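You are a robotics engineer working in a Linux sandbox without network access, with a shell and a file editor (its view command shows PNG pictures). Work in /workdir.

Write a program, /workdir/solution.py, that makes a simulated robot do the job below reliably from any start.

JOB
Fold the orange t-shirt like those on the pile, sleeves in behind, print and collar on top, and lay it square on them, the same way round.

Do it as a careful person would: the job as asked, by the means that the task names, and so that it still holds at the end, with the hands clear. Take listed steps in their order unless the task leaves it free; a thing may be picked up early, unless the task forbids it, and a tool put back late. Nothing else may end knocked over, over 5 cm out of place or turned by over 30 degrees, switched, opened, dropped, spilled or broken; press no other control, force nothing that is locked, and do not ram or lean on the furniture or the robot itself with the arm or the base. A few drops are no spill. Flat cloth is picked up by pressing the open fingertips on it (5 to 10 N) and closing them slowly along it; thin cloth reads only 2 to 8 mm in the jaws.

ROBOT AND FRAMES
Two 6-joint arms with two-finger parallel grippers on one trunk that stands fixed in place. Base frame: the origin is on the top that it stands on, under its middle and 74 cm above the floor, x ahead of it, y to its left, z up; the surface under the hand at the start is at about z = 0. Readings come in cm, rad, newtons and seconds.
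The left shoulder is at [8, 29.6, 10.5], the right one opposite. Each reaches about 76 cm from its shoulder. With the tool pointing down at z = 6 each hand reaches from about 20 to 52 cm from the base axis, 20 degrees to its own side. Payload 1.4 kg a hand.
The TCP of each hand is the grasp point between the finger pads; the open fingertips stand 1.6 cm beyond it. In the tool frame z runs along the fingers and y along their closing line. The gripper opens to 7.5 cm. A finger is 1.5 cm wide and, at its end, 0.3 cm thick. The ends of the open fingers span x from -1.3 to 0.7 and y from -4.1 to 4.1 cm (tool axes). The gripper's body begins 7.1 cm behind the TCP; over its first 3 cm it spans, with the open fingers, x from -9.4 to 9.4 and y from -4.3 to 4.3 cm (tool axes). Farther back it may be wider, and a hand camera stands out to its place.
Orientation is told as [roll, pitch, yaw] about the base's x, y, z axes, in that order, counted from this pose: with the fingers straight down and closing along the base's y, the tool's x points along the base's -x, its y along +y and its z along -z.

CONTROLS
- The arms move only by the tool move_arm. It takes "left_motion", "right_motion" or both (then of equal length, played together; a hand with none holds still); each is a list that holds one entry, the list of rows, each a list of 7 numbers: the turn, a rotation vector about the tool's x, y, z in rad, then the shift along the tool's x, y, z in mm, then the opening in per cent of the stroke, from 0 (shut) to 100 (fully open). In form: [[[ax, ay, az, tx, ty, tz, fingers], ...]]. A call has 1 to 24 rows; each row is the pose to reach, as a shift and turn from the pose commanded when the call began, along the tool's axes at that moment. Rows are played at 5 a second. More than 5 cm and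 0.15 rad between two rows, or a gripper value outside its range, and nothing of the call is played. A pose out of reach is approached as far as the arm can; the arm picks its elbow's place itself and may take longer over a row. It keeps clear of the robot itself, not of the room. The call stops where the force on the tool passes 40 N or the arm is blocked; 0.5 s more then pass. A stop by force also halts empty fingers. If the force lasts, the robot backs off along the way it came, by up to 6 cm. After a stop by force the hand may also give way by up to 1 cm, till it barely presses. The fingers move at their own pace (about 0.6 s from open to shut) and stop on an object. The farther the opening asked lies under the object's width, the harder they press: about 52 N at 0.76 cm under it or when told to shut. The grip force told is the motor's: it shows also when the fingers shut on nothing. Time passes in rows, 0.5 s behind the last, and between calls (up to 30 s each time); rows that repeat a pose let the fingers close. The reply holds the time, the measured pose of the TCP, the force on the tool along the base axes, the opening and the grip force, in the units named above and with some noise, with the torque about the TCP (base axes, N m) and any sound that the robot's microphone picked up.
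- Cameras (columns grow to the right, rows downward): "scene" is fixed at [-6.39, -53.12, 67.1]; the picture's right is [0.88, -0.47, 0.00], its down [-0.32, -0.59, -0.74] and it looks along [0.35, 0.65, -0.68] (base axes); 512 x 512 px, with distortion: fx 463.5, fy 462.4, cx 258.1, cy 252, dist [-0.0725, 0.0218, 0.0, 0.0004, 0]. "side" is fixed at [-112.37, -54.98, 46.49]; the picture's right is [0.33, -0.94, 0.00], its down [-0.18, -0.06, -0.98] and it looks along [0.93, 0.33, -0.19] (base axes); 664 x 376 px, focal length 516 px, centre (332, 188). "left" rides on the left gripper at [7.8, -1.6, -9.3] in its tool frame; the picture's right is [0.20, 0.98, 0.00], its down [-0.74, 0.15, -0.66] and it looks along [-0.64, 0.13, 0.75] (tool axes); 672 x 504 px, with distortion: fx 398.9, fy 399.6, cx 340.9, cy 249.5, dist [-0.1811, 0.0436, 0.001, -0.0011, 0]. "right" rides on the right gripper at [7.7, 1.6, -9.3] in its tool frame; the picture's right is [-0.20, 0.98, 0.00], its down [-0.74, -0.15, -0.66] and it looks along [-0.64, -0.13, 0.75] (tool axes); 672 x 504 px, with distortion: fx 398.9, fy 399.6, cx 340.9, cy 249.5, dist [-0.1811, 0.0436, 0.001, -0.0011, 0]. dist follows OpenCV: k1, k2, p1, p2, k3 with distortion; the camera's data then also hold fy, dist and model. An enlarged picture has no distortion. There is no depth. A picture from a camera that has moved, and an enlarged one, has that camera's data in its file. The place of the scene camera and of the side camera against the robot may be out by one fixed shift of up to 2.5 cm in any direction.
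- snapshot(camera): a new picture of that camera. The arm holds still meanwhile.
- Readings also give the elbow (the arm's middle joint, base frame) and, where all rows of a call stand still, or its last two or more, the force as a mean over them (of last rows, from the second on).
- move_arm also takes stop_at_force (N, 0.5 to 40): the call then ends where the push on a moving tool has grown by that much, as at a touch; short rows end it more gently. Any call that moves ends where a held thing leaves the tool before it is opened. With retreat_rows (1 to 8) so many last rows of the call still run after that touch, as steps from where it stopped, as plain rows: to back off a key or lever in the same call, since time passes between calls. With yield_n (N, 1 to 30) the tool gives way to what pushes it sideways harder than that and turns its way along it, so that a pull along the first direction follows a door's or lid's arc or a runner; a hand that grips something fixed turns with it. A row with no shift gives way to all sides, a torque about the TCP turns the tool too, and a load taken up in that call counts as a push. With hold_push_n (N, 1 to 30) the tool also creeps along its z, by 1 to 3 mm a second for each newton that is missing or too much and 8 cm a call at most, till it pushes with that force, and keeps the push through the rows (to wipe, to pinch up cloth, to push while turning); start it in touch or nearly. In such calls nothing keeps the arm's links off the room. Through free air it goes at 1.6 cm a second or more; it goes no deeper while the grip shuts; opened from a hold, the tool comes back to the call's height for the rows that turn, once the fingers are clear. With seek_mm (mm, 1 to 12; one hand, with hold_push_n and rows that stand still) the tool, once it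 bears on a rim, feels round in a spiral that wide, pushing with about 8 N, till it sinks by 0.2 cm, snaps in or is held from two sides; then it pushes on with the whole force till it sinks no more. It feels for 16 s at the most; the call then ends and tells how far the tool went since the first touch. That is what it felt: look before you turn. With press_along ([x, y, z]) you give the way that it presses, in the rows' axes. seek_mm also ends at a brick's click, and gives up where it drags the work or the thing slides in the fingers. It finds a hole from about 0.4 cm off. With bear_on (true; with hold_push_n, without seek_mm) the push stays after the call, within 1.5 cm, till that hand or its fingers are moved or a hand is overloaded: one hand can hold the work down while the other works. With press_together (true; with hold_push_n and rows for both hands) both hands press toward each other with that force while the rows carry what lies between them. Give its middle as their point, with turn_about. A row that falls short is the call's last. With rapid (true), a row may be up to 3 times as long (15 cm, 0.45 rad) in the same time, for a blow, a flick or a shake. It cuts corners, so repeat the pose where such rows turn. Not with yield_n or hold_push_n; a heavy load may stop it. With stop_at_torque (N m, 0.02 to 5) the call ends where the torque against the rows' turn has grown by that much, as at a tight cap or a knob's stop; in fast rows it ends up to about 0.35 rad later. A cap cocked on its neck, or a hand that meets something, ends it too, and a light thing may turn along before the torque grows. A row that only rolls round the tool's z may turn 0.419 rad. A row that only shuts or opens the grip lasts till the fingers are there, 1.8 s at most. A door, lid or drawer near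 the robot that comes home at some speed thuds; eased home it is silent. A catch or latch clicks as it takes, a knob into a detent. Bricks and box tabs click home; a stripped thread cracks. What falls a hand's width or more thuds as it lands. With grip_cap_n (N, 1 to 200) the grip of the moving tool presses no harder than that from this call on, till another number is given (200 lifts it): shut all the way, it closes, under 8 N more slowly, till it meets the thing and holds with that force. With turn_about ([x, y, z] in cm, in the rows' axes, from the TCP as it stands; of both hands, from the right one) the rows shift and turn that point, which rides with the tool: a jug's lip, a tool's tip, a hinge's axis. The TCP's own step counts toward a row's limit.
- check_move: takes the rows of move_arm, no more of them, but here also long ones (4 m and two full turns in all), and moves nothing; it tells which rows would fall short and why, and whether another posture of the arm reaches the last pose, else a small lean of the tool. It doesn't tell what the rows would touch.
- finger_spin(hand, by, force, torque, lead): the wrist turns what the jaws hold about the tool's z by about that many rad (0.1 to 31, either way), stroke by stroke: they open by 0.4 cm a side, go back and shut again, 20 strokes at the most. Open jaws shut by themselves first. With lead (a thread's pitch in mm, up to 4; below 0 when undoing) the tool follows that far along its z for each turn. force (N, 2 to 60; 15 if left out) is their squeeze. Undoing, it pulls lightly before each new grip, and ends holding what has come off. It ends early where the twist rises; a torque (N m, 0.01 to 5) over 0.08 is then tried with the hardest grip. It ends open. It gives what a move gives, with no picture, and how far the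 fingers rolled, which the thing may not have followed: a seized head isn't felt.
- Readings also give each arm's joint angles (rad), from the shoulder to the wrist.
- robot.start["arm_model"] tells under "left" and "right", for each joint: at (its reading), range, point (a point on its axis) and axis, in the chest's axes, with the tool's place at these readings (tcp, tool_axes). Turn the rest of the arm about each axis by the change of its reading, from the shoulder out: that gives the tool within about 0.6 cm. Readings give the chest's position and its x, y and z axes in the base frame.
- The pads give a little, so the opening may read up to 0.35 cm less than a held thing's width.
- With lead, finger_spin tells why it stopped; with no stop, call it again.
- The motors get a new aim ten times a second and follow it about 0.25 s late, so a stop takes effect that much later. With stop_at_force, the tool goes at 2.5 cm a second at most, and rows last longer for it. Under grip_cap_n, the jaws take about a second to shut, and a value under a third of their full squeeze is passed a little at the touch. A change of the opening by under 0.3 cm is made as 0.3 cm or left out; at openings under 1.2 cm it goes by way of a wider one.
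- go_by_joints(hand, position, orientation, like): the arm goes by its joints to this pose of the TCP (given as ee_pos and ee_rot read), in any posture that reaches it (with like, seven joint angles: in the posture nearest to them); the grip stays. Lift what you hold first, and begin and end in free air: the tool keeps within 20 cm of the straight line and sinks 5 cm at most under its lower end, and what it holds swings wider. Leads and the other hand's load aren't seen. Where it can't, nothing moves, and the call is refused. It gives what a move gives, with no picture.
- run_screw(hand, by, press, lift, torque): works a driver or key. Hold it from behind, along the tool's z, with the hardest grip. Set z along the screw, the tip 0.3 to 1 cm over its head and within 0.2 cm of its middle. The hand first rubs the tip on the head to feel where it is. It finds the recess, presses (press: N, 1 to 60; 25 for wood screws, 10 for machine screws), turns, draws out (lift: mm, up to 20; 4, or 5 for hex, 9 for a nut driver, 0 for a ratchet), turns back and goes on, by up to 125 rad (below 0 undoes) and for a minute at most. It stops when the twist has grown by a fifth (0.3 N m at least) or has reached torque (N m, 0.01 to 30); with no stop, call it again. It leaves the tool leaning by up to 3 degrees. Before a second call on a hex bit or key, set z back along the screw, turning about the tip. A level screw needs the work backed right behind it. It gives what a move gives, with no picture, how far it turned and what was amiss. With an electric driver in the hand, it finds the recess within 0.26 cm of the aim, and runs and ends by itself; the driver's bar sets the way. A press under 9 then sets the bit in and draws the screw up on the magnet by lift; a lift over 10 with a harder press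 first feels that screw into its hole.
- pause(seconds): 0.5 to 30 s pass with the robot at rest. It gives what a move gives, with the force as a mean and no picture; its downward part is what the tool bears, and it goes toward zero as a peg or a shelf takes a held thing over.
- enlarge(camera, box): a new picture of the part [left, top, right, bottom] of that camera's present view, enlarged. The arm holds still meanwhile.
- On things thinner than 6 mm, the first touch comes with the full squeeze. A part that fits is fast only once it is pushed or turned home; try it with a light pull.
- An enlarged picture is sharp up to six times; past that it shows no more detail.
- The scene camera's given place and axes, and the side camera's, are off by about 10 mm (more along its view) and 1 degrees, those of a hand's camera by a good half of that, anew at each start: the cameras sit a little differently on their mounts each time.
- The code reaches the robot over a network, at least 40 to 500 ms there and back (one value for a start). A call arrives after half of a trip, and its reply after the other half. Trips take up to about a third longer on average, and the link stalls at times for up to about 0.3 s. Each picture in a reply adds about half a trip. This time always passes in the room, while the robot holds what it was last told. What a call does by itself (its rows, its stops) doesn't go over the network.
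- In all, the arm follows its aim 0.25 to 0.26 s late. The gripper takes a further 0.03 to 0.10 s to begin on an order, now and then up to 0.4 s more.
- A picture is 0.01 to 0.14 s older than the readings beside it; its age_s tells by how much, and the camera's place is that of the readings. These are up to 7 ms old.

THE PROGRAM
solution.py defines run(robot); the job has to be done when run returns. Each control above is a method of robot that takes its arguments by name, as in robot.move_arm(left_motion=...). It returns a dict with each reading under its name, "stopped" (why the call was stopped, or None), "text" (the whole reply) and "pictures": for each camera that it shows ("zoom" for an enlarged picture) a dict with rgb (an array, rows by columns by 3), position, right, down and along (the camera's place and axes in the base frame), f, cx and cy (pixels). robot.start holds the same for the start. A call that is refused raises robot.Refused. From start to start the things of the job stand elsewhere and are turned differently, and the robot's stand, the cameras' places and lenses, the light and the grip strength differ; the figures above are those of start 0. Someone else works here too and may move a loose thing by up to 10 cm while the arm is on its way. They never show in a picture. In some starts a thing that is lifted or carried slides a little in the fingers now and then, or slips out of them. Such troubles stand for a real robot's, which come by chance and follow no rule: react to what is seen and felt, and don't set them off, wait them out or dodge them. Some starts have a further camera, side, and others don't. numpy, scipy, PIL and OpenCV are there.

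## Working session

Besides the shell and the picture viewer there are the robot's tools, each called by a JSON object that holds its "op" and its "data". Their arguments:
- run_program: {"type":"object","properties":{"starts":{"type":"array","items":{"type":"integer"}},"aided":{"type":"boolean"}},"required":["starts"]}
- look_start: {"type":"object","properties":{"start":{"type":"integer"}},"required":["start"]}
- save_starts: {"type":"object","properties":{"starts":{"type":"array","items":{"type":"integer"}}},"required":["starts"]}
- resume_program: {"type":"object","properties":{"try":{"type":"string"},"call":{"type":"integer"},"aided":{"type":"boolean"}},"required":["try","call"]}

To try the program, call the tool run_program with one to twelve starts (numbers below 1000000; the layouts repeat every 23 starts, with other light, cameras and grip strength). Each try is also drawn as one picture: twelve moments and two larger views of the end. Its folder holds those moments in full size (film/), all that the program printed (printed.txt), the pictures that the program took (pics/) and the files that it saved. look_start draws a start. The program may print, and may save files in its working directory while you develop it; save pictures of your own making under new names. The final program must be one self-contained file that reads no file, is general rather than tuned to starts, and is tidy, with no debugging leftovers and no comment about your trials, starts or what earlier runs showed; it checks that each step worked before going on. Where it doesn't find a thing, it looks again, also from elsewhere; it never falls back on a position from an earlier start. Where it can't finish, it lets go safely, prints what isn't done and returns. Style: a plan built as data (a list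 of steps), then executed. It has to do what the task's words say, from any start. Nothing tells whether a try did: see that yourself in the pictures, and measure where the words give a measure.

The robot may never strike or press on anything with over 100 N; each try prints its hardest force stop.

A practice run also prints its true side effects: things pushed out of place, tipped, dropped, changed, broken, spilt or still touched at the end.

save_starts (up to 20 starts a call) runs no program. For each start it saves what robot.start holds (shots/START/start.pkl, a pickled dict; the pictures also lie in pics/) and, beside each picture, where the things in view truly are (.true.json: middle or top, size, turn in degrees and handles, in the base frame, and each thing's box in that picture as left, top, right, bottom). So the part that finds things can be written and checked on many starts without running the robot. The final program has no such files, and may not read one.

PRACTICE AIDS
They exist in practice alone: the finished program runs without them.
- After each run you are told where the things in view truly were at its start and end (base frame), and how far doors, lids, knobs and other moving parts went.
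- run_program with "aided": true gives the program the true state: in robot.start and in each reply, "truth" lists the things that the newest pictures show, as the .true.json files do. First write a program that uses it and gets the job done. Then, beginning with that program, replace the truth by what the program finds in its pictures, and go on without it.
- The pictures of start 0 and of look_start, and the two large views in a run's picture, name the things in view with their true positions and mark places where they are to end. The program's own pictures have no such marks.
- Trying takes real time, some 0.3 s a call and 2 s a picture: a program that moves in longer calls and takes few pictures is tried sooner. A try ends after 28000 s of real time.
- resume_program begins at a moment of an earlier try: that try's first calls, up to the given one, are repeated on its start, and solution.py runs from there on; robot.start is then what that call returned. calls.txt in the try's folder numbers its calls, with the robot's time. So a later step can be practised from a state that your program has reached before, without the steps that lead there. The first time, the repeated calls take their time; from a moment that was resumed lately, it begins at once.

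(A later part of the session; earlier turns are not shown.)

```bash
cd /workdir; cat src/p7_grip.py src/p8_moves.py
```

```text
# ---------------------------------------------------------------- handling cloth

PINCH_FORCE, EMPTY_WIDTH, TAUT_LAG = 4.0, 0.11, 3.0


def stop(place, height, turn=0.0, lean=(0.0, 0.0), give=0.3, speed=15.0):
    """A point on the fingertips' path.

    The tool has turned about the vertical by `turn` and its fingers lean by the level vector `lean`.
    The hands may stray by about `give` cm together, and they get there at `speed` cm/s."""
    return np.array([*place[:2], height, turn, *lean, give, speed])


def upright(axes):
    """The tool's axes with the fingers swung straight down."""
    swing = unit(np.cross(axes[:, 2], -UP) + 1e-9) * np.arccos(np.clip(-axes[2, 2], -1, 1))
    return Rotation.from_rotvec(swing).as_matrix() @ axes


class Route:
    """Joint angles that take one or both hands along paths of stops, clear of the room and each other.

    The `grain` is a direction in a stiff thing that they hold, which above all should turn as the stops say."""

    def __init__(self, room, paths, starts, axes, grain=np.zeros(3)):
        self.room, self.hands, self.axes = room, list(paths), axes
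        stops = np.stack([[stop(tip[:2], tip[2])] + list(paths[hand])
                          for hand in paths for tip in tip_of(hand, starts[hand])[:1]], 1)
        steps = np.diff(stops, axis=0)
        counts = np.maximum(np.linalg.norm(steps[..., :3], axis=-1) / 6, np.abs(steps[..., 3]) / 0.3).max(1).astype(int) + 1
        stages = np.array([start + step * (index + 1) / count
                           for start, step, count in zip(stops, steps, counts) for index in range(count)])
        self.aims, self.speeds = stages[..., :3], np.repeat(stops[1:, 0, 7], counts)
        self.give = np.minimum(stages[:, 0, 6:7], [99.0, 99.0, 1.5])
        leans = Rotation.from_rotvec(np.cross(at_height(stages[..., 4:6], 0.0), UP).reshape(-1, 3)).as_matrix()
        self.wishes = leans.reshape(len(stages), -1, 3, 3) @ spin(2, stages[..., 3]) @ [axes[hand] for hand in paths]
        self.grains = [(grain @ pose_of(hand, starts[hand])[1], grain @ axes[hand]) for hand in paths]
        first = np.array([starts[hand] for hand in paths])
        yaws = np.unwrap(bearing(np.concatenate([stops[:1], stages])[..., :2] - [ARM_BASE[hand] for hand in paths]), axis=0)
        joints = np.tile(first, (len(stages), 1, 1))
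        joints[..., 0] += yaws[1:] - yaws[0]
        joints[..., 5] = np.clip(joints[..., 5] + yaws[1:] - yaws[0] - stages[..., 3], -1.9, 1.9)
        for index, side in enumerate(SIDE[hand] for hand in paths):
            behind = (self.aims[:, index, :2] * [1, side] < 0).all(1) & (stops[0, index, 0] > 0)
            joints[behind, index] = ROUND_MAST_JOINTS * [side, 1, 1, 1, side, side]
        for _ in range(3):
            joints = self.improve(first, joints)
            position, _, leeway = self.measure(joints)
            halfway = self.measure(joints - np.diff(joints, axis=0, prepend=first[None]) / 2)[2].min(1)
            self.possible = leeway.min() > -0.8 and halfway.min() > -1.3 and np.abs(position).max() < 3.5
            if halfway.min() > min(leeway.min() - 0.5, -1.3):
                break
            leap = joints[max(halfway.argmin() - 4, 0):halfway.argmin() + 3]
            leap[:] = np.linspace(leap[0], leap[-1], len(leap))
        self.ways = {hand: joints[:, index] for index, hand in enumerate(paths)}
        ends = np.array([pose_of(hand, way[-1])[1] for hand, way in self.ways.items()])
        twists = Rotation.from_matrix(np.swapaxes(self.wishes[-1], 1, 2) @ ends).as_rotvec()[:, 2]
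        wrung = np.array([end @ held - wish @ level for end, wish, (held, level) in zip(ends, self.wishes[-1], self.grains)])
        self.cost = ((self.misfits(joints) ** 2).sum(-1).mean() / 10 + 0.45 * (twists ** 2).sum() / self.give[-1, 0]
                     + 2.0 * (wrung ** 2).sum())

    def measure(self, joints):
        """For each stage: the misses in position and in turn, both weighted, and the leeways in cm."""
        tips, balls, turn, leeway = [], [], [], []
        for index, hand in enumerate(self.hands):
            own, wishes, (held, level) = joints[..., index, :], self.wishes[:, index], self.grains[index]
            tip, axes = tip_of(hand, own)
            tips.append(tip)
            balls.append(balls_of(hand, own, 1.0))
            turn += [3.0 * (axes - wishes)[..., 1], 2.0 * (axes - wishes)[..., 2], 5.0 * (axes @ held - wishes @ level)]
            leeway += [self.room.leeway(balls[-1]),
                       50 * (np.minimum(own - JOINT_LOW[hand], JOINT_HIGH[hand] - own) - 0.07)]
        misses = [tip - self.aims[:, index] for index, tip in enumerate(tips)]
        position = [miss / self.give for miss in misses]
        if len(tips) == 2:
            span = np.linalg.norm(self.aims[:, 0] - self.aims[:, 1], axis=-1)
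            position += [(misses[0] - misses[1]) / self.give,
                         (np.linalg.norm(tips[0] - tips[1], axis=-1) - span)[..., None] / 0.2]
            leeway += [gaps(own, RADII, other, RADII) - 2.0 for own, other in (balls, balls[::-1])]
        return [np.concatenate(part, -1) for part in (position, turn, leeway)]

    def misfits(self, joints):
        position, turn, leeway = self.measure(joints)
        return np.concatenate([position, turn, 2.0 * soft_excess(0.7 - leeway, 0.6)], -1)

    def improve(self, first, joints):
        """Damped Gauss-Newton steps on the misfits and on the joints' motion from stage to stage."""
        count, size = len(joints), first.size
        probes = 1e-4 * np.eye(size + 1, size, -1).reshape(-1, 1, *first.shape)
        weights = np.tile(4.0 * TRAVEL_WEIGHTS, len(first))
        motion = np.kron(np.eye(count) - np.eye(count, k=-1), np.diag(weights))
        for damping in np.geomspace(10, 300, 28):
            misfits = self.misfits(joints + probes)
            slopes = np.swapaxes(misfits[1:] - misfits[0], 0, 1) / 1e-4
            moved = (np.diff(joints, axis=0, prepend=first[None]).reshape(count, size) * weights).ravel()
            matrix = linalg.block_diag(*(slopes @ np.swapaxes(slopes, 1, 2) + damping * np.eye(size)))
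            step = np.linalg.solve(matrix + motion.T @ motion, (slopes @ misfits[0][..., None]).ravel() + moved @ motion)
            step = step.reshape(joints.shape)
            joints = joints - step / np.maximum(np.abs(step).max(-1, keepdims=True) * np.sqrt(damping), 1)
        return joints


class Grip:
    """A pinch at the cloth's edge that takes in `bite` cm of it, the path to take it along, and the way to leave it."""

    def __init__(self, edge, inward, path=(), away=(0.0, 0.0), bite=2.8, slack=0.3, opening=4.0, height=0.0, tilt=0.0,
                 advance=0.35, thickness=EMPTY_WIDTH):
        self.inward, self.path, self.away = unit(inward), path, np.array(away)
        self.slack, self.opening, self.height, self.tilt, self.thickness = slack, opening, height, tilt, thickness
        self.advance = advance * opening
        self.point, self.widest, self.grain = edge + (bite - opening / 2) * self.inward, None, np.zeros(3)

    def postures(self, hand, room, half_turn):
        """Ways to set both fingertips down, as joint angles high, low, down and shut, with their costs."""
        turns, leans = (values.ravel() for values in np.meshgrid(np.linspace(-1, 1, 5), np.radians(np.arange(-48, 49, 4))))
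        yaws = bearing(self.inward) + turns * self.slack + (half_turn - 0.5) * np.pi
        axes = (spin(2, yaws) @ spin(0, (1 - 2 * half_turn) * self.tilt) @ spin(1, leans) @ TOOL_DOWN)[:, None]
        tips = at_height(self.point + np.outer([0, 0, self.advance], self.inward), self.height + np.array([4.0, 0, 0]))
        joints, slack = joints_for(hand, tips - FINGER_BEYOND * axes[..., 2], axes)
        fingers = self.point + np.outer([-0.5, 0.5], self.opening * self.inward)
        good = (slack.min(1) > 0.07) & (self.height > 1.0 or room.clearance(fingers).min() > 1.5)
        joints = np.clip([[2.2, -1.2, 0], *np.eye(3)] @ joints[good], JOINT_LOW[hand] + 0.07, JOINT_HIGH[hand] - 0.07)
        crowding = room.crowding(balls_of(hand, joints[:, ::2], self.opening)).max(-1, initial=0)
        path = np.array([stop(self.point, 0.0)] + self.path)
        yaws = np.unwrap(bearing(path[:, :2] - ARM_BASE[hand]))
        rolls = joints[:, 2, 5:] + yaws - yaws[0] - path[:, 3]
        cost = (2.0 * leans[good] ** 2 + 0.4 * turns[good] ** 2 + 1.5 * crowding
                + (0.05 * rolls ** 2 + 2.0 * np.maximum(np.abs(rolls) - 1.6, 0) ** 2).max(1, initial=0))
        best = [index for index in np.argsort(cost) if crowding[index] < 0.8][:50]
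        return joints[best], cost[best]


def pinch_choices(room, grips):
    """For grips given by hand, the best postures for each way round of the tools, as (cost, postures by hand)."""
    for pair in itertools.product(*([grip.postures(hand, room, half) for half in (0, 1)] for hand, grip in grips.items())):
        ways, costs = zip(*pair)
        cost = costs[0]
        if len(grips) == 2:
            first, second = (balls_of(hand, way[:, ::2], grips[hand].opening) for hand, way in zip(grips, ways))
            crowding = arms_crowding(first[:, None], second[None], 4.0).max(-1, initial=0)
            cost = np.where(crowding < 4.0, costs[0][:, None] + costs[1] + 0.15 * crowding, np.inf)
        if np.isfinite(cost).any():
            picks = np.unravel_index(cost.argmin(), cost.shape)
            yield cost.min(), {hand: way[pick] for hand, way, pick in zip(grips, ways, picks)}


class Move:
    """The best way to take one of several sets of grips, each given by hand, along their paths."""

    def __init__(self, room, options, tries=5):
        choices = sorted(((cost, postures, grips) for grips in options for cost, postures in pinch_choices(room, grips)),
                         key=lambda choice: choice[0])
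        self.cost = np.inf
        for cost, postures, grips in choices[:tries]:
            if cost > (self.cost + choices[0][0]) / 2 - 0.15:
                break
            route = Route(room, {hand: grip.path for hand, grip in grips.items()},
                          {hand: way[3] + (way[1] - way[2]) / 2 for hand, way in postures.items()},
                          {hand: upright(pose_of(hand, way[3])[1]) for hand, way in postures.items()},
                          next(iter(grips.values())).grain)
            if route.possible and cost + route.cost < self.cost:
                self.cost, self.grips, self.postures, self.route = cost + route.cost, grips, postures, route
        if not np.isfinite(self.cost):
            raise Failure("the arms do not reach or have no room for the move")


def possible(room, options):
    """The move for some sets of grips, if there is one."""
    try:
        return Move(room, options)
    except Failure:
        return None


def effort(room, options):
    move = possible(room, options)
    return move.cost if move else np.inf


def pinch(arms, move):
    """Press the open fingertips on the cloth, close them slowly along it and lift them a little."""
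    grips, ways = move.grips, move.postures

    def pressing(hand, joints, force):
        return joints + push_offset(hand, joints, -force * UP)

    arms.travel({hand: ways[hand][0] if hand in grips else
                 arms.parking(hand, balls_of(other, np.concatenate([ways[other], move.route.ways[other]])), RADII + 4.0)
                 for hand, other in OTHER.items()}, {hand: grip.opening for hand, grip in grips.items()})
    arms.play({hand: [way[1]] for hand, way in ways.items()})
    arms.trim(grips)
    arms.play({hand: [way[2], pressing(hand, way[2], PINCH_FORCE)] for hand, way in ways.items()}, 8.0)
    for rows in (7, 3, 3):
        with contextlib.suppress(Slip):
            arms.play({hand: [pressing(hand, way[3], PINCH_FORCE + 2)] for hand, way in ways.items()},
                      openings=dict.fromkeys(grips, 0.0), rows=rows)
            break
    arms.play({hand: [way[3], way[3] + (way[1] - way[2]) / 2] for hand, way in ways.items()})
    if any(arms.width(hand) < grip.thickness for hand, grip in grips.items()):
        raise Failure("a pinch took too little cloth")


def go_along(arms, paths, axes):
    """Take hands along paths from where they are, with their turns counted from some axes."""
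    route = Route(arms.room, paths, arms.joints, axes)
    arms.play(route.ways, route.speeds)


def go_taut(arms, move, widest):
    """Go to the paths' second stops, part the hands till the cloth holds them back, and go on at that span."""
    paths = np.array([grip.path for grip in move.grips.values()])
    middle, axes = paths[..., :3].mean(0), move.route.axes

    def apart(pose):
        return np.linalg.norm(pose("left")[0] - pose("right")[0])

    def go(stops, spans):
        paths[:, stops, :3] = middle[stops] + np.reshape(spans, (-1, 1)) / 2 * unit(paths[:, stops, :3] - middle[stops])
        go_along(arms, dict(zip(move.grips, paths[:, stops])), axes)

    span = min(apart(arms.pose) + 5.0, widest)
    go([0, 1], [span - 4.0, span])
    axes = {hand: spin(2, paths[0, 1, 3]) @ axes[hand] for hand in axes}
    paths[..., 3] = 0.0
    while span < widest and span - apart(arms.measured) < TAUT_LAG:
        span = min(apart(arms.measured) + TAUT_LAG + 2.0, widest)
        go([1], span)
    go(slice(2, None), apart(arms.measured) + np.r_[np.full(paths.shape[1] - 4, 1.0), 0.3, -0.3])


def release(arms, ways):
    """Open the fingers a little and draw them out of the cloth: backward, along a level way for each hand, and then up."""
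    with contextlib.suppress(Failure):
        arms.play({}, openings={hand: np.clip(4.5 * arms.width(hand), 2.5, 4.2) for hand in ways})
    paths = {}
    for hand, way in ways.items():
        tip, axes = arms.pose(hand)
        out = tip + 4.0 * unit(at_height(3.0 * way, 0.0) - axes[:, 2])
        paths[hand] = [stop(place, place[2], give=give, speed=12) for place, give in ((out, 0.5), (out + 5 * UP, 2.0))]
    with contextlib.suppress(Failure):
        go_along(arms, paths, {hand: arms.pose(hand)[1] for hand in ways})


def perform(arms, move):
    """Make a move, and tell where the hands let go."""
    pinch(arms, move)
    widest = next(iter(move.grips.values())).widest
    if widest:
        go_taut(arms, move, widest)
    else:
        arms.play(move.route.ways, move.route.speeds)
    places = np.array([arms.measured(hand)[0][:2] for hand in move.grips])
    release(arms, {hand: grip.away for hand, grip in move.grips.items()})
    return places


def let_go(arms, place):
    """Lower whatever is held up onto a free place of the table, and take the hands off it."""
    tips = {hand: arms.pose(hand)[0] for hand in HANDS if arms.opening[hand] < STROKE - 0.5}
    if any(tip[2] > 10 and EMPTY_WIDTH < arms.width(hand) < 2.0 for hand, tip in tips.items()):
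        middle, paths = np.mean(list(tips.values()), 0), {}
        for hand, tip in tips.items():
            goal = at_height(place, 0.0) + 13.0 * unit(tip - middle + 1e-6 * UP)
            paths[hand] = [stop(goal, tip[2], give=4), stop(goal, 8.0, give=4)]
        go_along(arms, paths, {hand: upright(arms.pose(hand)[1]) for hand in tips})
    if tips:
        release(arms, dict.fromkeys(tips, np.zeros(2)))


# ---------------------------------------------------------------- the moves of folding
# Each gives sets of grips to choose from. The side that is folded first is the one at positive "out".

BITE, SMOOTH_SLIDE, HALF_FOLD_HEIGHT = 2.8, 2.2, 8.0
FOLD_LINE_MIDDLE, FOLD_LINE_SPAN, FOLD_LINE_DROPS = 22.3, 40.5, (26.0, 36.5)


def either_way(grips):
    return [dict(zip(hands, grips)) for hands in (HANDS, HANDS[::-1])]


def end_grip(shirt, end, height=0.0):
    return Grip(end, shirt.inward(end), bite=3.2, slack=0.8, opening=4.5, height=height, advance=0.02 if height else 0.35)


def fold_line_grips(shirt, side, width):
    """Pairs of grips at the hem and the shoulder of a side, each with whether both lie on its fold line."""
    corner, (out, up) = side_ends(shirt, side)[0], side.axes

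    def ridge(edge, inward):
        return Grip(shirt.nearest(edge) + 2.5 * inward, -out, bite=2.0, slack=0.5, advance=0.02)

    shoulder = ridge(side.on_table([width / 2 + 0.2, 45.0]), -up)
    hem = [corner - distance * out for distance in (HEM_CORNER[0] + 0.8 - width / 2, 13.0)]
    if all(np.linalg.norm(shirt.nearest(point) - point) < 0.6 + 0.2 * np.linalg.norm(point - corner) for point in hem):
        yield (ridge(hem[0], up), shoulder), True
    yield (Grip(corner, shirt.inward(corner) + up, bite=3.0, slack=0.7), shoulder), False


def lay_out(grips, goal, drops, span=0.0, widest=None, trail=0.0):
    """Hang cloth up by one or two grips, given by hand, and lay it down toward a line.

    Under each grip it hangs down by one of the drops; two hands draw it taut, to the widest span at most.
    Its lower end trails some way over the table."""
    points, top = [grip.point for grip in grips.values()], max(drops)
    turn = wrap(goal.collar - bearing(points[-1] - points[0])) if span else 0.0
    grips = {hand: copy.copy(grip) for hand, grip in grips.items()}
    for grip, up, drop in zip(grips.values(), (-span / 2, span / 2), drops):
        grip.widest = widest
        grip.path = [stop(grip.point, 12 + 6 * grip.height, give=3, speed=18)] + [
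            stop(goal.on_table([out, up]), z, turn, lean * goal.axes[0], give, speed) for out, z, lean, give, speed in (
                (6 - drop, top + 7, 0, 5, 25), (-5.5 - drop, top + 3.5 - trail, -0.2, 2.0, 15),
                (-2 - min(drop, 0.68 * top), 0.68 * top, -0.3, 1.5, 18),
                (-4.5, 9, -0.5, 1.0, 20), (-1.2, 4, -0.7, 1.0, 13), (-1.2, 1.5, -0.8, 0.7, 12))]
    return [grips]


def folding(edge, inward, start, goal, land, splay=np.zeros(2), highest=99.0):
    """The grip that folds cloth over without pulling at the rest of it; the pinch ends as its mirror image."""
    back, top = unit(start - goal), min(0.425 * (np.linalg.norm(start - goal) + land), highest)
    turn, behind = -2 * wrap(bearing(inward) - bearing(-back)), inward - 2 * (inward @ back) * back
    return Grip(edge, inward, [stop(start, 2.5, speed=10),
                               stop(start - top * back, top, 0.35 * turn, splay, 0.9, 16),
                               stop(goal + (top - land) * back, top, 0.65 * turn, splay + 0.2 * behind, 0.5, 12),
                               stop(goal, land, turn, splay + 0.45 * behind, 0.3, 12)], -behind)


def side_fold(shape, folds, corners):
    """Take the hem corner and the sleeve's end of the side that is still out, draw it smooth and fold it in."""
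    def grip(corner, smooth, shift, slant, aside):
        held = mirrored(smooth) + [0, aside] + BITE * heading(slant)
        return folding(corner + aside * shape.axes[1], heading(slant) @ shape.axes,
                       shape.on_table(held), shape.on_table(mirrored(held) + shift), 1.3)

    hems = [grip(corners[0], HEM_CORNER - [0.3, -0.3], [-0.9 - 2 * folds[0], -0.4], slant, 3.0 * (0.8 - slant))
            for slant in (0.15, 0.7)]
    sleeves = [grip(corners[1], SLEEVE_END - [1.0, 0.7], [-1.7 - 2 * folds[1], 0.6], slant, 0.0) for slant in (0.1, -0.6)]
    return [option for grips in itertools.product(hems, sleeves) for option in either_way(grips)]


def half_fold(strip, length, corners):
    """Take a strip's shoulders and lay them on its hem, by a way so low that the sleeves cannot swing out."""
    def grip(corner, sign, slant):
        way = -np.array([sign * np.sin(slant), np.cos(slant)])
        edge = strip.on_shirt(corner) + 3.0 * (0.8 - slant) * np.array([-0.92 * sign, 0.4])
        held = edge + BITE * way
        return folding(strip.on_table(edge), way @ strip.axes, strip.on_table(held),
                       strip.on_table([held[0] + 0.5 * sign, length - held[1] - 2.5]), 2.0, -0.4 * sign * strip.axes[0],
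                       HALF_FOLD_HEIGHT)

    choices = [[grip(corner, sign, slant) for slant in (0.2, 0.75)] for corner, sign in zip(corners, (-1, 1))]
    return [option for grips in itertools.product(*choices) for option in either_way(grips)]


def folded(strip, length=LENGTH):
    """The axes of the packet that a strip becomes: from the middle of its fold, out to its left."""
    return Placement(strip.on_table([0, length / 2]), strip.collar + np.pi, -1)


def packet_grip(edge, inward, path, away, bite, height):
    """The grip that takes all layers of a packet at its side."""
    return Grip(edge, inward, path, away, bite, 0.3, bite + 1.5, height + 0.3, 0.08 if height else 0.12, thickness=0.45)


def part_way(shape, goal, pivot, share):
    """The placement at some share of the way to another, for which a point of the shirt goes straight."""
    collar = shape.collar + share * wrap(goal.collar - shape.collar)
    place = (1 - share) * shape.on_table(pivot) + share * goal.on_table(pivot)
    return Placement(Placement(place, collar, shape.sense).on_table(-pivot), collar, shape.sense)


def drag(shape, handles, goal, height=0.0):
    """Slide flat cloth to another place by handles: points of its rim, with the way into the cloth."""
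    turn, middle, grips = wrap(goal.collar - shape.collar), handles[:, :2].mean(0), []
    for handle in handles:
        inward, path = unit(handle[2:]), []
        for share, z in ((0.15, 1.8), (0.4, 2.0), (0.7, 2.0), (0.95, 1.8), (1.0, 0.6)):
            path.append(stop(part_way(shape, goal, middle, share).on_table(handle[:2] + (3.0 if height else 2.2) * inward),
                             1.15 * height + z, share * turn, speed=10))
        hold = shape.on_table(handle[:2]), inward @ shape.axes, path, -(0.3 if height else 1.0) * inward @ goal.axes
        grips.append(packet_grip(*hold, 4.0, height) if height else Grip(*hold, slack=0.5))
    return either_way(grips)


def delivery(packet, corners, goal, top, bite):
    """Take all layers of a packet near its open corners, hang it up and lay it down from its fold on."""
    turn, grips = wrap(goal.collar - packet.collar), {}
    for hand, corner in zip(HANDS, corners):
        inward = unit(np.array([-SIDE[hand], -0.2]))
        (out, hang), splay = packet.on_shirt(corner) + (bite - 1.0) * inward, -0.4 * SIDE[hand]
        path = [stop(packet.on_table([out, share * hang]), z, 0, [splay, lean] @ packet.axes, give, 12)
                for share, z, lean, give in ((0.9, 0.4 * hang, 0.1, 1), (0.6, 0.85 * hang, 0.3, 2), (0.4, hang + 5, 0.4, 4))]
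        for middle in (PASSAGE * [1, np.sign(goal.origin[1])] if goal.origin[0] < PASSAGE[1, 0]
                       else [(packet.on_table([0, 0.4 * hang]) + goal.origin) / 2]):
            halfway = Placement(middle, packet.collar + turn / 2, packet.sense)
            path.append(stop(halfway.on_table([out, 0]), top + hang + 5, turn / 2, [splay, 0.4] @ halfway.axes, 6, 16))
        path += [stop(goal.on_table([out, up]), top + z, turn, [splay, lean] @ goal.axes, give, speed)
                 for up, z, lean, give, speed in (
                     (1.0, hang + 4, 0.4, 2, 16), (2.5, hang - 1, 0.4, 0.6, 7), (0.55 * hang, 0.65 * hang, 0.4, 0.6, 10),
                     (0.9 * hang, 0.35 * hang, 0.4, 0.6, 10), (hang + 1.0, 3.0, 0.3, 0.5, 8), (hang + 0.8, 1.2, 0.2, 0.5, 8))]
        grips[hand] = packet_grip(corner, inward @ packet.axes, path, -inward @ goal.axes, bite, 0.0)
        grips[hand].grain = at_height(packet.axes[1], 0.0)
    return [grips]
```

```bash
cd /workdir; cat src/p9_places.py src/p6_shape.py src/pb_plan.py
```

```text
# ---------------------------------------------------------------- choosing where to work
# The costs take one placement or many at once.

def placements(cost, random, near=None, count=4):
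    """Placements that cost little and differ from each other, as (cost, placement), the best first."""
    def placed(poses):
        return Placement(poses[..., :2], poses[..., 2], poses[..., 3])

    if near:
        poses = random.normal([*near.on_table([0, 15]), near.collar, near.sense], [12, 12, 0.8, 0], (4000, 4))
        poses[:, :2] -= 15 * heading(poses[:, 2])
    else:
        poses = np.c_[random.uniform([-5, -45, -np.pi], [65, 45, np.pi], (8000, 3)), random.choice([-1, 1], 8000)]
    costs, share = cost(placed(poses)), len(poses) // 40
    for spread in (3.0, 2.0, 1.0):
        more = np.repeat(poses[np.argsort(costs)[:share]], 8, 0)
        more += spread * random.normal(size=more.shape) * [1, 1, 0.04, 0]
        poses, costs, share = np.r_[poses, more], np.r_[costs, cost(placed(more))], 2 * share // 3
    for _ in range(count):
        best = poses[costs.argmin()]
        yield costs.min(), placed(best)
        costs = costs + 999 * (np.linalg.norm((poses - best) * [1, 1, 25, 9], axis=1) < 4.0)


def pair_awkwardness(room, first, second, heights=0.0):
    """The awkwardness of two tracks, with each given to the hand that suits it."""
    return np.minimum(room.awkwardness(first, second, heights), room.awkwardness(second, first, heights))


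def lay_out_cost(room, goal, hands, span, drop):
    """For laying out cloth that hangs `drop` cm down from one or two hands."""
    heights = np.array([drop + 1, drop / 2, 3])
    tracks = {hand: goal.on_table([[-drop, up], [-drop / 2, up], [0, up]]) for hand, up in zip(hands, (-span / 2, span / 2))}
    covered = goal.on_table(np.concatenate([box(np.clip(span, 16, 34), -drop, 0), box(span + 6, -4, 1)])[:, ::-1])
    if len(hands) == 2:
        return room.overlap(covered) + room.awkwardness(**tracks, heights=heights)
    return room.overlap(covered) + room.strain(hands[0], tracks[hands[0]], heights).sum(-1)


def packet_cost(room, packet, width):
    """For taking a packet near its open corners."""
    grips = np.array([[width / 2, PACKET_HOLD], [width / 2 - 3, 8.0]])
    return (room.awkwardness(packet.on_table(grips), packet.on_table(mirrored(grips)), [0, 22])
            + 30.0 * soft_excess(np.abs(wrap(packet.collar - room.pile.collar)) - 1.2, 0.15) ** 2)


def strip_cost(room, strip, width):
    """For the half fold and for the grip after it."""
    track = np.array([[width / 2 - 1.5, up] for up in (LENGTH - 2, LENGTH / 2, 1.5)])
    return (pair_awkwardness(room, strip.on_table(track), strip.on_table(mirrored(track)), [0, 20, 0.3])
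            + np.sqrt(1 + packet_cost(room, folded(strip), width)))


def half_open(width):
    """Points on and in the shirt with its first side folded in."""
    return np.concatenate([np.minimum(PATTERN[::4], [width / 2, 99]), box(14, 6, 40) - [3, 0]])


def free_tracks(shape, width):
    """The tracks of the hem corner and of the sleeve's end when the second side is folded in."""
    return [shape.on_table(mirrored([corner, [width / 2, up]])) for corner, up in ((HEM_CORNER, 2), (SLEEVE_END, 42))]


def spread_cost(room, shape, width, hands):
    """For laying the shirt out by hem and shoulder, held in these hands, folding its other side and turning its collar to the robot."""
    tracks = (shape.on_table([[out + width / 2, up] for out in (-4 - drop, -26, -10, 0)])
              for up, drop in zip((2, 42), FOLD_LINE_DROPS))
    return (room.awkwardness(**dict(zip(hands, tracks)), heights=[39, 25, 13, 2])
            + 1.5 * room.awkwardness(**dict(zip(hands, free_tracks(shape, width))))
            + room.overlap(shape.on_table(half_open(width))) + 3.0 * np.abs(wrap(shape.collar - np.pi)))


def drags(room, shape, handles, cost, random, care):
    """Places that cost less, to which flat cloth can be drawn without pushing any of it, as (handles, goal)."""
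    def total(goal, pair):
        stages = [part_way(shape, goal, handles[list(pair), :2].mean(0), share).on_table(handles[:, :2])
                  for share in (0.0, 0.33, 0.67, 1.0)]
        start, end = stages[0], stages[-1]
        way = np.linalg.norm(end - start, axis=-1)
        pulled = np.maximum(*(((end - start) * unit((start + end)[..., [index], :] - start - end + 1e-9)).sum(-1)
                              for index in pair))
        pushed = np.delete(np.maximum(0.85 * way - pulled, 0), pair, -1)
        tracks = (np.stack([stage[..., index, :] for stage in stages], -2) for index in pair)
        return (cost(goal) + pair_awkwardness(room, *tracks, [0, 1, 1, 1]) + care * (pushed ** 2).sum(-1)
                + 0.1 * way.max(-1))

    pairs = sorted(itertools.combinations(range(len(handles)), 2),
                   key=lambda pair: pair_awkwardness(room, *shape.on_table(handles[list(pair), :2])[:, None]))
    found = [(value, handles[list(pair)], goal) for pair in pairs[:14]
             for value, goal in placements(lambda goal: total(goal, pair), random, shape)]
    return [entry[1:] for entry in sorted(found, key=lambda entry: entry[0])[:12]]


def square_on(pile, size):
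    return Placement(pile.centre - size[1] / 2 * pile.axes[1], pile.collar, -1)


def landing(pile, size, shift):
    """Where to lay the packet: on the pile but for a shift, or as near to that as both arms come."""
    def within_reach(turn):
        goal = square_on(Pile(pile.centre + shift, pile.collar + turn, pile.size, pile.top), size)
        wished = goal.origin.copy()
        for hand, (up, reach, round_mast) in itertools.product(HANDS, ((2.3, 76.3, [-22.4, 8.5]), (PACKET_HOLD, 77.5, [-14.8, 8.5]))):
            tip = goal.on_table([SIDE[hand] * (size[0] / 2 - 3.7), up])
            out, across = tip - ARM_BASE[hand], np.array([1, -SIDE[hand]])
            goal.origin -= max(np.linalg.norm(out) - reach, 0) * unit(out)
            if tip[0] < 0 < pile.centre[1] * across[1]:
                goal.origin += np.maximum(round_mast - tip * across, 0) * across
        return ((goal.origin - wished) ** 2).sum() + 130.0 * turn ** 2, goal

    return min(map(within_reach, np.linspace(-0.5, 0.5, 41)), key=lambda choice: choice[0])[1]


# ---------------------------------------------------------------- the shirt's shape
# Points of the shirt are given as (out from its middle line, up from its hem).

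HEM_CORNER, ARMPIT, CUFF_END, SLEEVE_END, NECK = np.array(
    [[16.5, 0.0], [16.5, 28.3], [20.6, 27.2], [26.6, 36.0], [5.5, 47.0]])
HALF_PATTERN = np.array([[0.0, 0.0], HEM_CORNER, ARMPIT, CUFF_END, SLEEVE_END, [15.5, 42.6], NECK, [0.0, 46.2]])
LENGTH = NECK[1]
PACKET_HOLD = LENGTH / 2 - 4.9
MOST_CREASES = 3.5
BULK = np.array([0.5, 0.9])


def mirrored(points):
    return np.array(points, float) * [-1, 1]


def box(width, low, high):
    """Points all over a rectangle that lies along the middle line."""
    return np.array([[out, up] for out in np.linspace(-width / 2, width / 2, 2 + int(width / 9))
                     for up in np.linspace(low, high, 2 + int((high - low) / 4))])


def along_edges(corners):
    """Points a cm apart along an open polygon, and its outward normals there."""
    points, normals = [], []
    for start, end in zip(corners, corners[1:]):
        count = round(np.linalg.norm(end - start))
        points += [start + (end - start) * (step + 0.5) / count for step in range(count)]
        normals += [unit(end - start)[::-1] * [1, -1]] * count
    return np.array(points), np.array(normals)


PATTERN, PATTERN_NORMALS = (np.concatenate([half, half[::-1] * [-1, 1]]) for half in along_edges(HALF_PATTERN))


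class Placement:
    """Where the shirt's own axes lie on the table; `sense` tells on which side "out" is."""

    def __init__(self, origin, collar, sense):
        self.origin, self.collar, self.sense = np.asarray(origin, float), collar, sense
        self.axes = np.stack([heading(collar - sense * np.pi / 2), heading(collar)], -2)

    def on_table(self, points):
        points = np.asarray(points, float)
        return (self.origin[..., None, :] if points.ndim > 1 else self.origin) + points @ self.axes

    def on_shirt(self, points):
        return (points[..., :2] - self.origin) @ self.axes.T


def agreement(shirt, placement, chosen, tolerance):
    """How well the chosen points of the pattern lie on the shirt's rim: up to 1, and under 0 off the cloth."""
    grid = shirt.grid
    cells = np.clip(np.rint((placement.on_table(PATTERN[chosen]) - grid.corner) / grid.cell), 0, len(shirt.depth) - 1)
    cells = tuple(np.moveaxis(cells.astype(int), -1, 0))
    facing = (shirt.outward[cells] * (PATTERN_NORMALS[chosen] @ placement.axes)).sum(-1)
    depth = shirt.depth[cells]
    return np.exp(-0.5 * (depth / tolerance) ** 2) * np.maximum(facing, 0) ** 3 - np.clip(-0.4 - depth / 5, 0, 1)


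def fit_pattern(shirt, weights, tolerance=1.3):
    """The placements in which the weighted part of the pattern fits the rim, as (score, placement)."""
    chosen = weights > 0
    pivot, random = np.average(PATTERN, 0, weights), np.random.default_rng(0)

    def placed(poses):
        turned = Placement(np.zeros(2), poses[..., 2], poses[..., 3]).on_table(pivot)
        return Placement(poses[..., :2] - turned, poses[..., 2], poses[..., 3])

    def score(poses, tolerance):
        return agreement(shirt, placed(poses), chosen, tolerance) @ weights[chosen] / weights.sum()

    rim = shirt.rim[::int(1.3 / shirt.grid.cell)]
    poses = np.concatenate([np.c_[rim + Placement((0, 0), collar, sense).on_table(pivot - anchor),
                                  np.tile([collar, sense], (len(rim), 1))]
                            for anchor in (HEM_CORNER, ARMPIT) for sense in (1, -1)
                            for collar in np.radians(np.arange(-180, 180, 6))])
    poses, fits = poses[np.argsort(-score(poses, 2.0))[:400]], []
    while len(poses) and len(fits) < 6:
        best = poses[0]
        poses = poses[(np.linalg.norm(poses[:, :2] - best[:2], axis=1) + 20 * np.abs(wrap(poses[:, 2] - best[2])) > 8)
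                      | (poses[:, 3] != best[3])]
        for spread in np.geomspace(1.2, 0.08, 9):
            tries = best + spread * random.normal(size=(100, 4)) * [1, 1, 0.06, 0] * (np.arange(100) > 0)[:, None]
            best = tries[score(tries, tolerance).argmax()]
        fits.append((score(best, tolerance), placed(best)))
    return sorted(fits, key=lambda fit: -fit[0])


CORNERS = np.array([[-0.5, 0.0], [0.5, 0.0], [0.5, 1.0], [-0.5, 1.0]])
FREE_WEIGHTS = 1.0 * (PATTERN[:, 0] > -7.5)
HEMLESS_WEIGHTS = FREE_WEIGHTS * (PATTERN[:, 1] > 1.0)
SLEEVELESS_WEIGHTS = FREE_WEIGHTS * (PATTERN[:, 0] < 16.6) * np.where(PATTERN[:, 1] > 30.0, 1.5, 1.0)


def side_ends(shirt, side):
    """The hem corner and the sleeve's end of the side at positive "out"."""
    return [shirt.tip(side.on_table(corner), way @ side.axes)
            for corner, way in ((HEM_CORNER, [1.0, -1.0]), (SLEEVE_END, [1.0, 0.2]))]


def open_sides(shirt):
    """The placements whose side at positive "out" lies open from the hem to the neck, as (score, placement)."""
    fits = [(score - 0.02 * max(np.linalg.norm(side.on_shirt(side_ends(shirt, side)[0]) - HEM_CORNER) - 3.0, 0), side)
            for weights in (HEMLESS_WEIGHTS, SLEEVELESS_WEIGHTS) for score, side in fit_pattern(shirt, weights)[:3]]
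    sides = []
    for score, side in sorted(fits, key=lambda fit: -fit[0]):
        if score > 0.58 and all(side.sense != other.sense and abs(wrap(side.collar - other.collar)) < 0.6 for _, other in sides):
            sides.append((score, side))
    return sides


class Form:
    """A stage of the folding as it was measured: its axes, its size, the points to take it by and its marks."""

    def __init__(self, shape, size, handles, marks=None):
        self.shape, self.size, self.handles, self.marks = shape, size, handles, marks


def as_pile(shape, size, top):
    return Pile(shape.on_table([0, size[1] / 2]), shape.collar, size, top)


def as_half_open(shirt, width):
    """The shirt if it lies flat on its face with one side folded in; its size is the fold's "out" at both ends."""
    score, side = fit_pattern(shirt, 0.25 * FREE_WEIGHTS + SLEEVELESS_WEIGHTS)[0]
    ends = side_ends(shirt, side)
    shape = Placement(side.origin, side.collar, -side.sense)
    out, up = shape.on_shirt(shirt.free_rim).T
    on_fold = (out > 3) & (up > 4) & (up < 39)
    if score < 0.83 or on_fold.sum() < 20 or shirt.print_area > 2.5:
        return None
    if (np.linalg.norm(side.on_shirt(np.array(ends)) - [HEM_CORNER, SLEEVE_END], axis=1) > [2.5, 7.0]).any():
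        return None
    line = np.polyfit(up[on_fold], out[on_fold], 1)
    folds = np.polyval(line, [HEM_CORNER[1], SLEEVE_END[1]])
    bulge = np.abs(out - np.polyval(line, up))[on_fold].max()
    if bulge > 1.5 or (np.abs(folds - width / 2) > [2.5, 2.0]).any() or np.ptp(folds) > 2.9:
        return None
    return Form(shape, folds, ends)


def as_rectangle(shirt, like, size, tolerance):
    """The placement and the size of the shirt if it is a rectangle of about some size."""
    shape, seen = shirt.rectangle(like)
    beyond = np.abs(shape.on_shirt(shirt.rim) - [0, seen[1] / 2]) - seen / 2
    if (np.abs(seen - size) > tolerance).any() or shirt.area < 0.88 * seen.prod() or beyond.max() > min(tolerance):
        return None, None
    return shape, seen


def as_strip(shirt, like, width):
    """The shirt if both its sides are folded in, to be taken by its shoulders."""
    shape, size = as_rectangle(shirt, like, [width, LENGTH - 0.7], [2.2, 2.5])
    if not shape or shirt.print_area > 6.0:
        return None
    return Form(shape, size, [shirt.tip(shape.on_table([sign * size[0] / 2, size[1] - 2.0]), [0.75 * sign, 0.65] @ shape.axes)
                              for sign in (-1, 1)])


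def as_packet(shirt, like, size):
    """The shirt if it is smooth and folded up with its print and collar on top, to be taken at both sides."""
    shape, size = as_rectangle(shirt, like, size, [1.9, 1.7])
    marks = find_marks(shirt.views, shape, shirt.height + 1.2) if shape else None
    if marks is None or np.abs(shape.on_shirt(marks)[:, 0]).max() > 2.1:
        return None
    if crease_area(shirt.views, shape, size, marks[1]) > MOST_CREASES:
        return None
    handles = [shirt.nearest(shape.on_table([sign * (size[0] / 2 + 1.0), PACKET_HOLD])) for sign in (1, -1)]
    return Form(shape, size, handles, shape.on_shirt(marks))


def as_stacked(stack, like, packet, pile):
    """The packet, known by its size and its marks, if it lies in shape on the pile. Its handles are its corners."""
    marks = find_marks(stack.views, like, stack.height + 1.2)
    if marks is None:
        return None
    off_pile = pile.distance(stack.rim_at([1.0, pile.top - 1.0])[:, ::4]).min(0)
    rim = stack.rim_at([pile.top - 0.5, pile.top + 1.5])[:, ::4]

    def guessed(guess):
        """The axes and the size for a place, a turn, and how far the sides, the fold and the open end have grown out."""
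        shape = Placement(guess[:2] - guess[4] * heading(guess[2]), guess[2], -1)
        return shape, packet.size + [2 * guess[3], guess[4] + guess[5]]

    def misfits(guess):
        top = as_pile(*guessed(guess), pile.top)
        return np.r_[0.25 * np.minimum(top.distance(rim).min(0), off_pile),
                     (Placement(guess[:2], guess[2], -1).on_table(packet.marks) - marks[:, :2]).ravel(),
                     guess[3:] * [1.5, 1.0, 1.0]]

    start = [*(marks[0, :2] - packet.marks[0] @ like.axes), like.collar, 0.0, 0.0, 0.0]
    fit = optimize.least_squares(misfits, start, loss="soft_l1", f_scale=0.4)
    shape, size = guessed(fit.x)
    as_stacked.info = (4 * fit.fun[:-7].max(), fit.fun[-7:-3], size, crease_area(stack.views, shape, size, marks[1]))
    if fit.fun[:-7].max() > 0.25 * 2.5 or np.abs(fit.fun[-7:-3]).max() > 2.0:
        return None
    return Form(shape, size, shape.on_table(CORNERS * size), shape.on_shirt(marks))


# ---------------------------------------------------------------- the plan

Step = collections.namedtuple("Step", "name propose check tries")
PLAN = [
    Step("spread the shirt on its face and fold one side in", spread, is_half_open, 80),
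    Step("fold its other side in", fold_side, is_strip, 4),
    Step("fold its collar over onto its hem", fold_in_half, is_packet, 6),
    Step("lay it on the pile", deliver, is_stacked, 6),
    Step("set it square on the pile", square_up, is_square, 4),
]
MOST_MOVES = 150


def holds(job, step):
    form = step.check(job)
    if form:
        job.form, job.shape = form, form.shape
    return bool(form)


def steps_done(job, plan, before):
    """How many steps of the plan the shirt now shows to be done."""
    done = before
    while done < len(plan) and holds(job, plan[done]):
        done += 1
    while 0 < done <= before and not holds(job, plan[done - 1]):
        done -= 1
    return done


def execute(job, plan):
    """Work through the plan, yielding how many of its steps are done.

    After each move the shirt is looked at, twice if work seems undone, and the work goes on from the last step
    whose outcome holds. A step that makes no headway sends it back to the beginning."""
    done = 0
    for _ in range(MOST_MOVES):
        before = done
        if job.tries < plan[done].tries and job.attempt(plan[done].propose(job)):
            done = steps_done(job, plan, before)
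            if done < before:
                job.look(job.shirt.rim[::25])
                done = steps_done(job, plan, before)
        elif done:
            done, job.laid = 0, 99
        else:
            raise Failure("no move is left to try")
        job.tries = job.tries + 1 if done == before else 0
        yield done
        if done == len(plan):
            return
    raise Failure("too many moves did not work")


def run(robot):
    job, done = Job(robot), 0
    try:
        job.explore()
        for done in execute(job, PLAN):
            pass
        print("The shirt is folded and lies square on the pile.")
    except (Failure, robot.Refused) as failure:
        with contextlib.suppress(Failure, robot.Refused):
            let_go(job.arms, job.free_place)
        print(f"Stopped, as {failure}. Not done: {'; '.join(step.name for step in PLAN[done:])}.")
```

```bash
cd /workdir; cat w10.py; cat st.py; cat ed.py; cat build.sh
```

```text
# replan recorded deliveries
from st import *
import sys,time,lib
def show(m,pk,goal):
    o='cost %.1f'%m.cost
    for i,h in enumerate(m.grips):
        A0=pose_of(h,m.postures[h][3])[1]; P,A=tip_of(h,m.route.ways[h]); r=A@A0.T@at_height(pk.axes[1],0.); r=np.c_[r[:,:2]@goal.axes.T,r[:,2]]; j=np.nonzero(P[:,2]>20)[0][-1]
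        e=np.linalg.norm(P-m.route.aims[:,i],axis=1)
        o+=' | lean %.0f td %s e%.1f end %s e%.1f'%(np.degrees(np.arcsin(A0[:2,2]@pk.axes[1])),r[j],e[j],r[-1],e[-1])
    return re.sub(r'\[ +','[',re.sub(' +',' ',o))
for a in sys.argv[1:]:
    d,n=a.split(':'); d=d.replace('_','_start'); job=job_for(d,int(n)); job.tries=0; job.find_pile_again=lambda *a:0; job.form=is_packet(job); job.balked=[]
    if not job.form: print(a,'no packet'); continue
    for rep in range(4):
        t=time.time(); f=job.form
        for opt,_,known in deliver(job):
            m=possible(job.room,opt)
            if m: break
        else: print(a,'NO MOVE'); break
        g=known['shape']; p=job.room.pile
        if 'packet' in known: print(a,p.axes@(g.on_table([0,f.size[1]/2])-p.centre),'%.0f'%np.degrees(wrap(g.collar-p.collar)),show(m,f.shape,g),'%.0fs'%(time.time()-t)); break
        g0=landing(p,f.size,np.zeros(2)); print(a,' slide %.1f'%effort(job.room,delivery(f.shape,f.handles,g0,4.,4.8)),f.shape.origin,'%.0f'%np.degrees(wrap(f.shape.collar)),g.origin,'%.0f'%np.degrees(wrap(g.collar)),'%.0fs'%(time.time()-t))
        job.form=Form(g,f.size,g.on_table(f.shape.on_shirt(np.array(f.handles)))); job.shirt.rim=g.on_table(f.shape.on_shirt(job.shirt.rim)); job.tries+=1
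from lib import *
import pickle,glob,re,os
np.set_printoptions(precision=1, suppress=True, linewidth=200)
def load(d,n):
    o=pickle.load(open('runs/%s/state%02d.pkl'%(d,n),'rb'))
    views=[View.__new__(View) for _ in o['views']]
    for v,x in zip(views,o['views']): vars(v).update(x)
    p=Pile(*o['pile']); h=o['height']
    s=Outline(views,Grid(p.centre,32,0.25),None,h) if h>p.top else Outline(views,Grid((28,0),58,0.25),p,h)
    return o,s
def from_mask(mask,pr,grid):
    s=Outline.__new__(Outline); s.grid=grid; s.mask=mask; s.print=pr; s.print_area=pr.sum()*grid.cell**2; s.height=0.4
    s.area,s.centre=mask.sum()*grid.cell**2,grid.points[mask].mean(0)
    s.depth=grid.cell*(ndimage.distance_transform_edt(mask)-ndimage.distance_transform_edt(~mask))
    s.outward=-unit(np.stack(np.gradient(ndimage.gaussian_filter(s.depth,0.6/grid.cell)),-1)+1e-9)
    rim=max(cv2.findContours(mask.astype(np.uint8),cv2.RETR_EXTERNAL,cv2.CHAIN_APPROX_NONE)[0],key=len)
    s.rim=grid.points[rim[:,0,1],rim[:,0,0]]; return s
G=Grid((28,0),58,0.25)
def moves(d):
    out={}; n=None
    for l in open('runs/%s/brief.txt'%d):
        m=re.match(r'LOOK (\d+)',l)
        if m: n=int(m.group(1)); out[n]=dict(name='-',grips={},broke=False,line='')
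        if l.startswith('  >'): out[n].update(name=l.split()[1],line=l,grips={h:np.array(list(map(float,p.split()))) for h,p in re.findall(r' ([LR])\[([^\]]*)\]',l)})
        if l.startswith('   PARAM'): out[n]['P']=eval(l[9:])
        if l.startswith('  !!') and n is not None: out[n]['broke']=True
    return out
def states(run):
    f='cache/st_%s.pkl'%run
    if not os.path.exists(f):
        R=[]
        for d in sorted([os.path.basename(d) for d in glob.glob('runs/%s_start*'%run)],key=lambda d:int(d.split('start')[1])):
            M=moves(d)
            for n in M:
                if n and M[n-1]['broke'] and M[n]['broke']: continue
                if os.path.exists('runs/%s/mask%02d.pkl'%(d,n)):
                    o=pickle.load(open('runs/%s/mask%02d.pkl'%(d,n),'rb'))
                    if o['shape']==G.points.shape[:2]: R.append(dict(o,d=d,n=n,by=M.get(n-1),next=M[n]))
                    continue
                o,s=load(d,n)
                if s.grid.points.shape!=G.points.shape: continue
                R.append(dict(d=d,n=n,mask=np.packbits(s.mask),pr=np.packbits(s.print),truth=o['truth'],by=M.get(n-1),next=M[n]))
        pickle.dump(R,open(f,'wb'))
    return pickle.load(open(f,'rb'))
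def outline(r):
    sh=G.points.shape[:2]; u=lambda m:np.unpackbits(m)[:sh[0]*sh[1]].reshape(sh).astype(bool)
    return from_mask(u(r['mask']),u(r['pr']),G)
def room_for(o):
    room=Room(); room.walls,room.edges=o['walls']; room.pile=Pile(*o['pile']); return room
def thaw(x):
    if isinstance(x, tuple) and isinstance(x[0], str) and x[0] in "PF": return (Placement if x[0] == "P" else Form)(*thaw(x[1:]))
    if isinstance(x, dict): return {k: thaw(v) for k, v in x.items()}
    return type(x)(thaw(v) for v in x) if isinstance(x, (list, tuple)) else x
def job_for(d,n):
    o,s=load(d,n); job=Job.__new__(Job); job.room=room_for(o); job.shirt=s; job.random=np.random.default_rng(0); vars(job).update(thaw(o['job'])); job.o=o; return job
import glob
def F(n): return glob.glob('/workdir/src/%s*.py'%n)[0]
def sub(n,a,b):
    f=F(n); s=open(f).read(); assert a in s,(f,a); open(f,'w').write(s.replace(a,b))
def between(n,a,b,new):
    f=F(n); s=open(f).read(); i=s.index(a); j=s.index(b,i) if b else len(s); open(f,'w').write(s[:i]+new+s[j:])
#!/bin/sh
cd /workdir; cat src/p[1-9a-c]_*.py > lib.py; cat lib.py "$@" > solution.py
```

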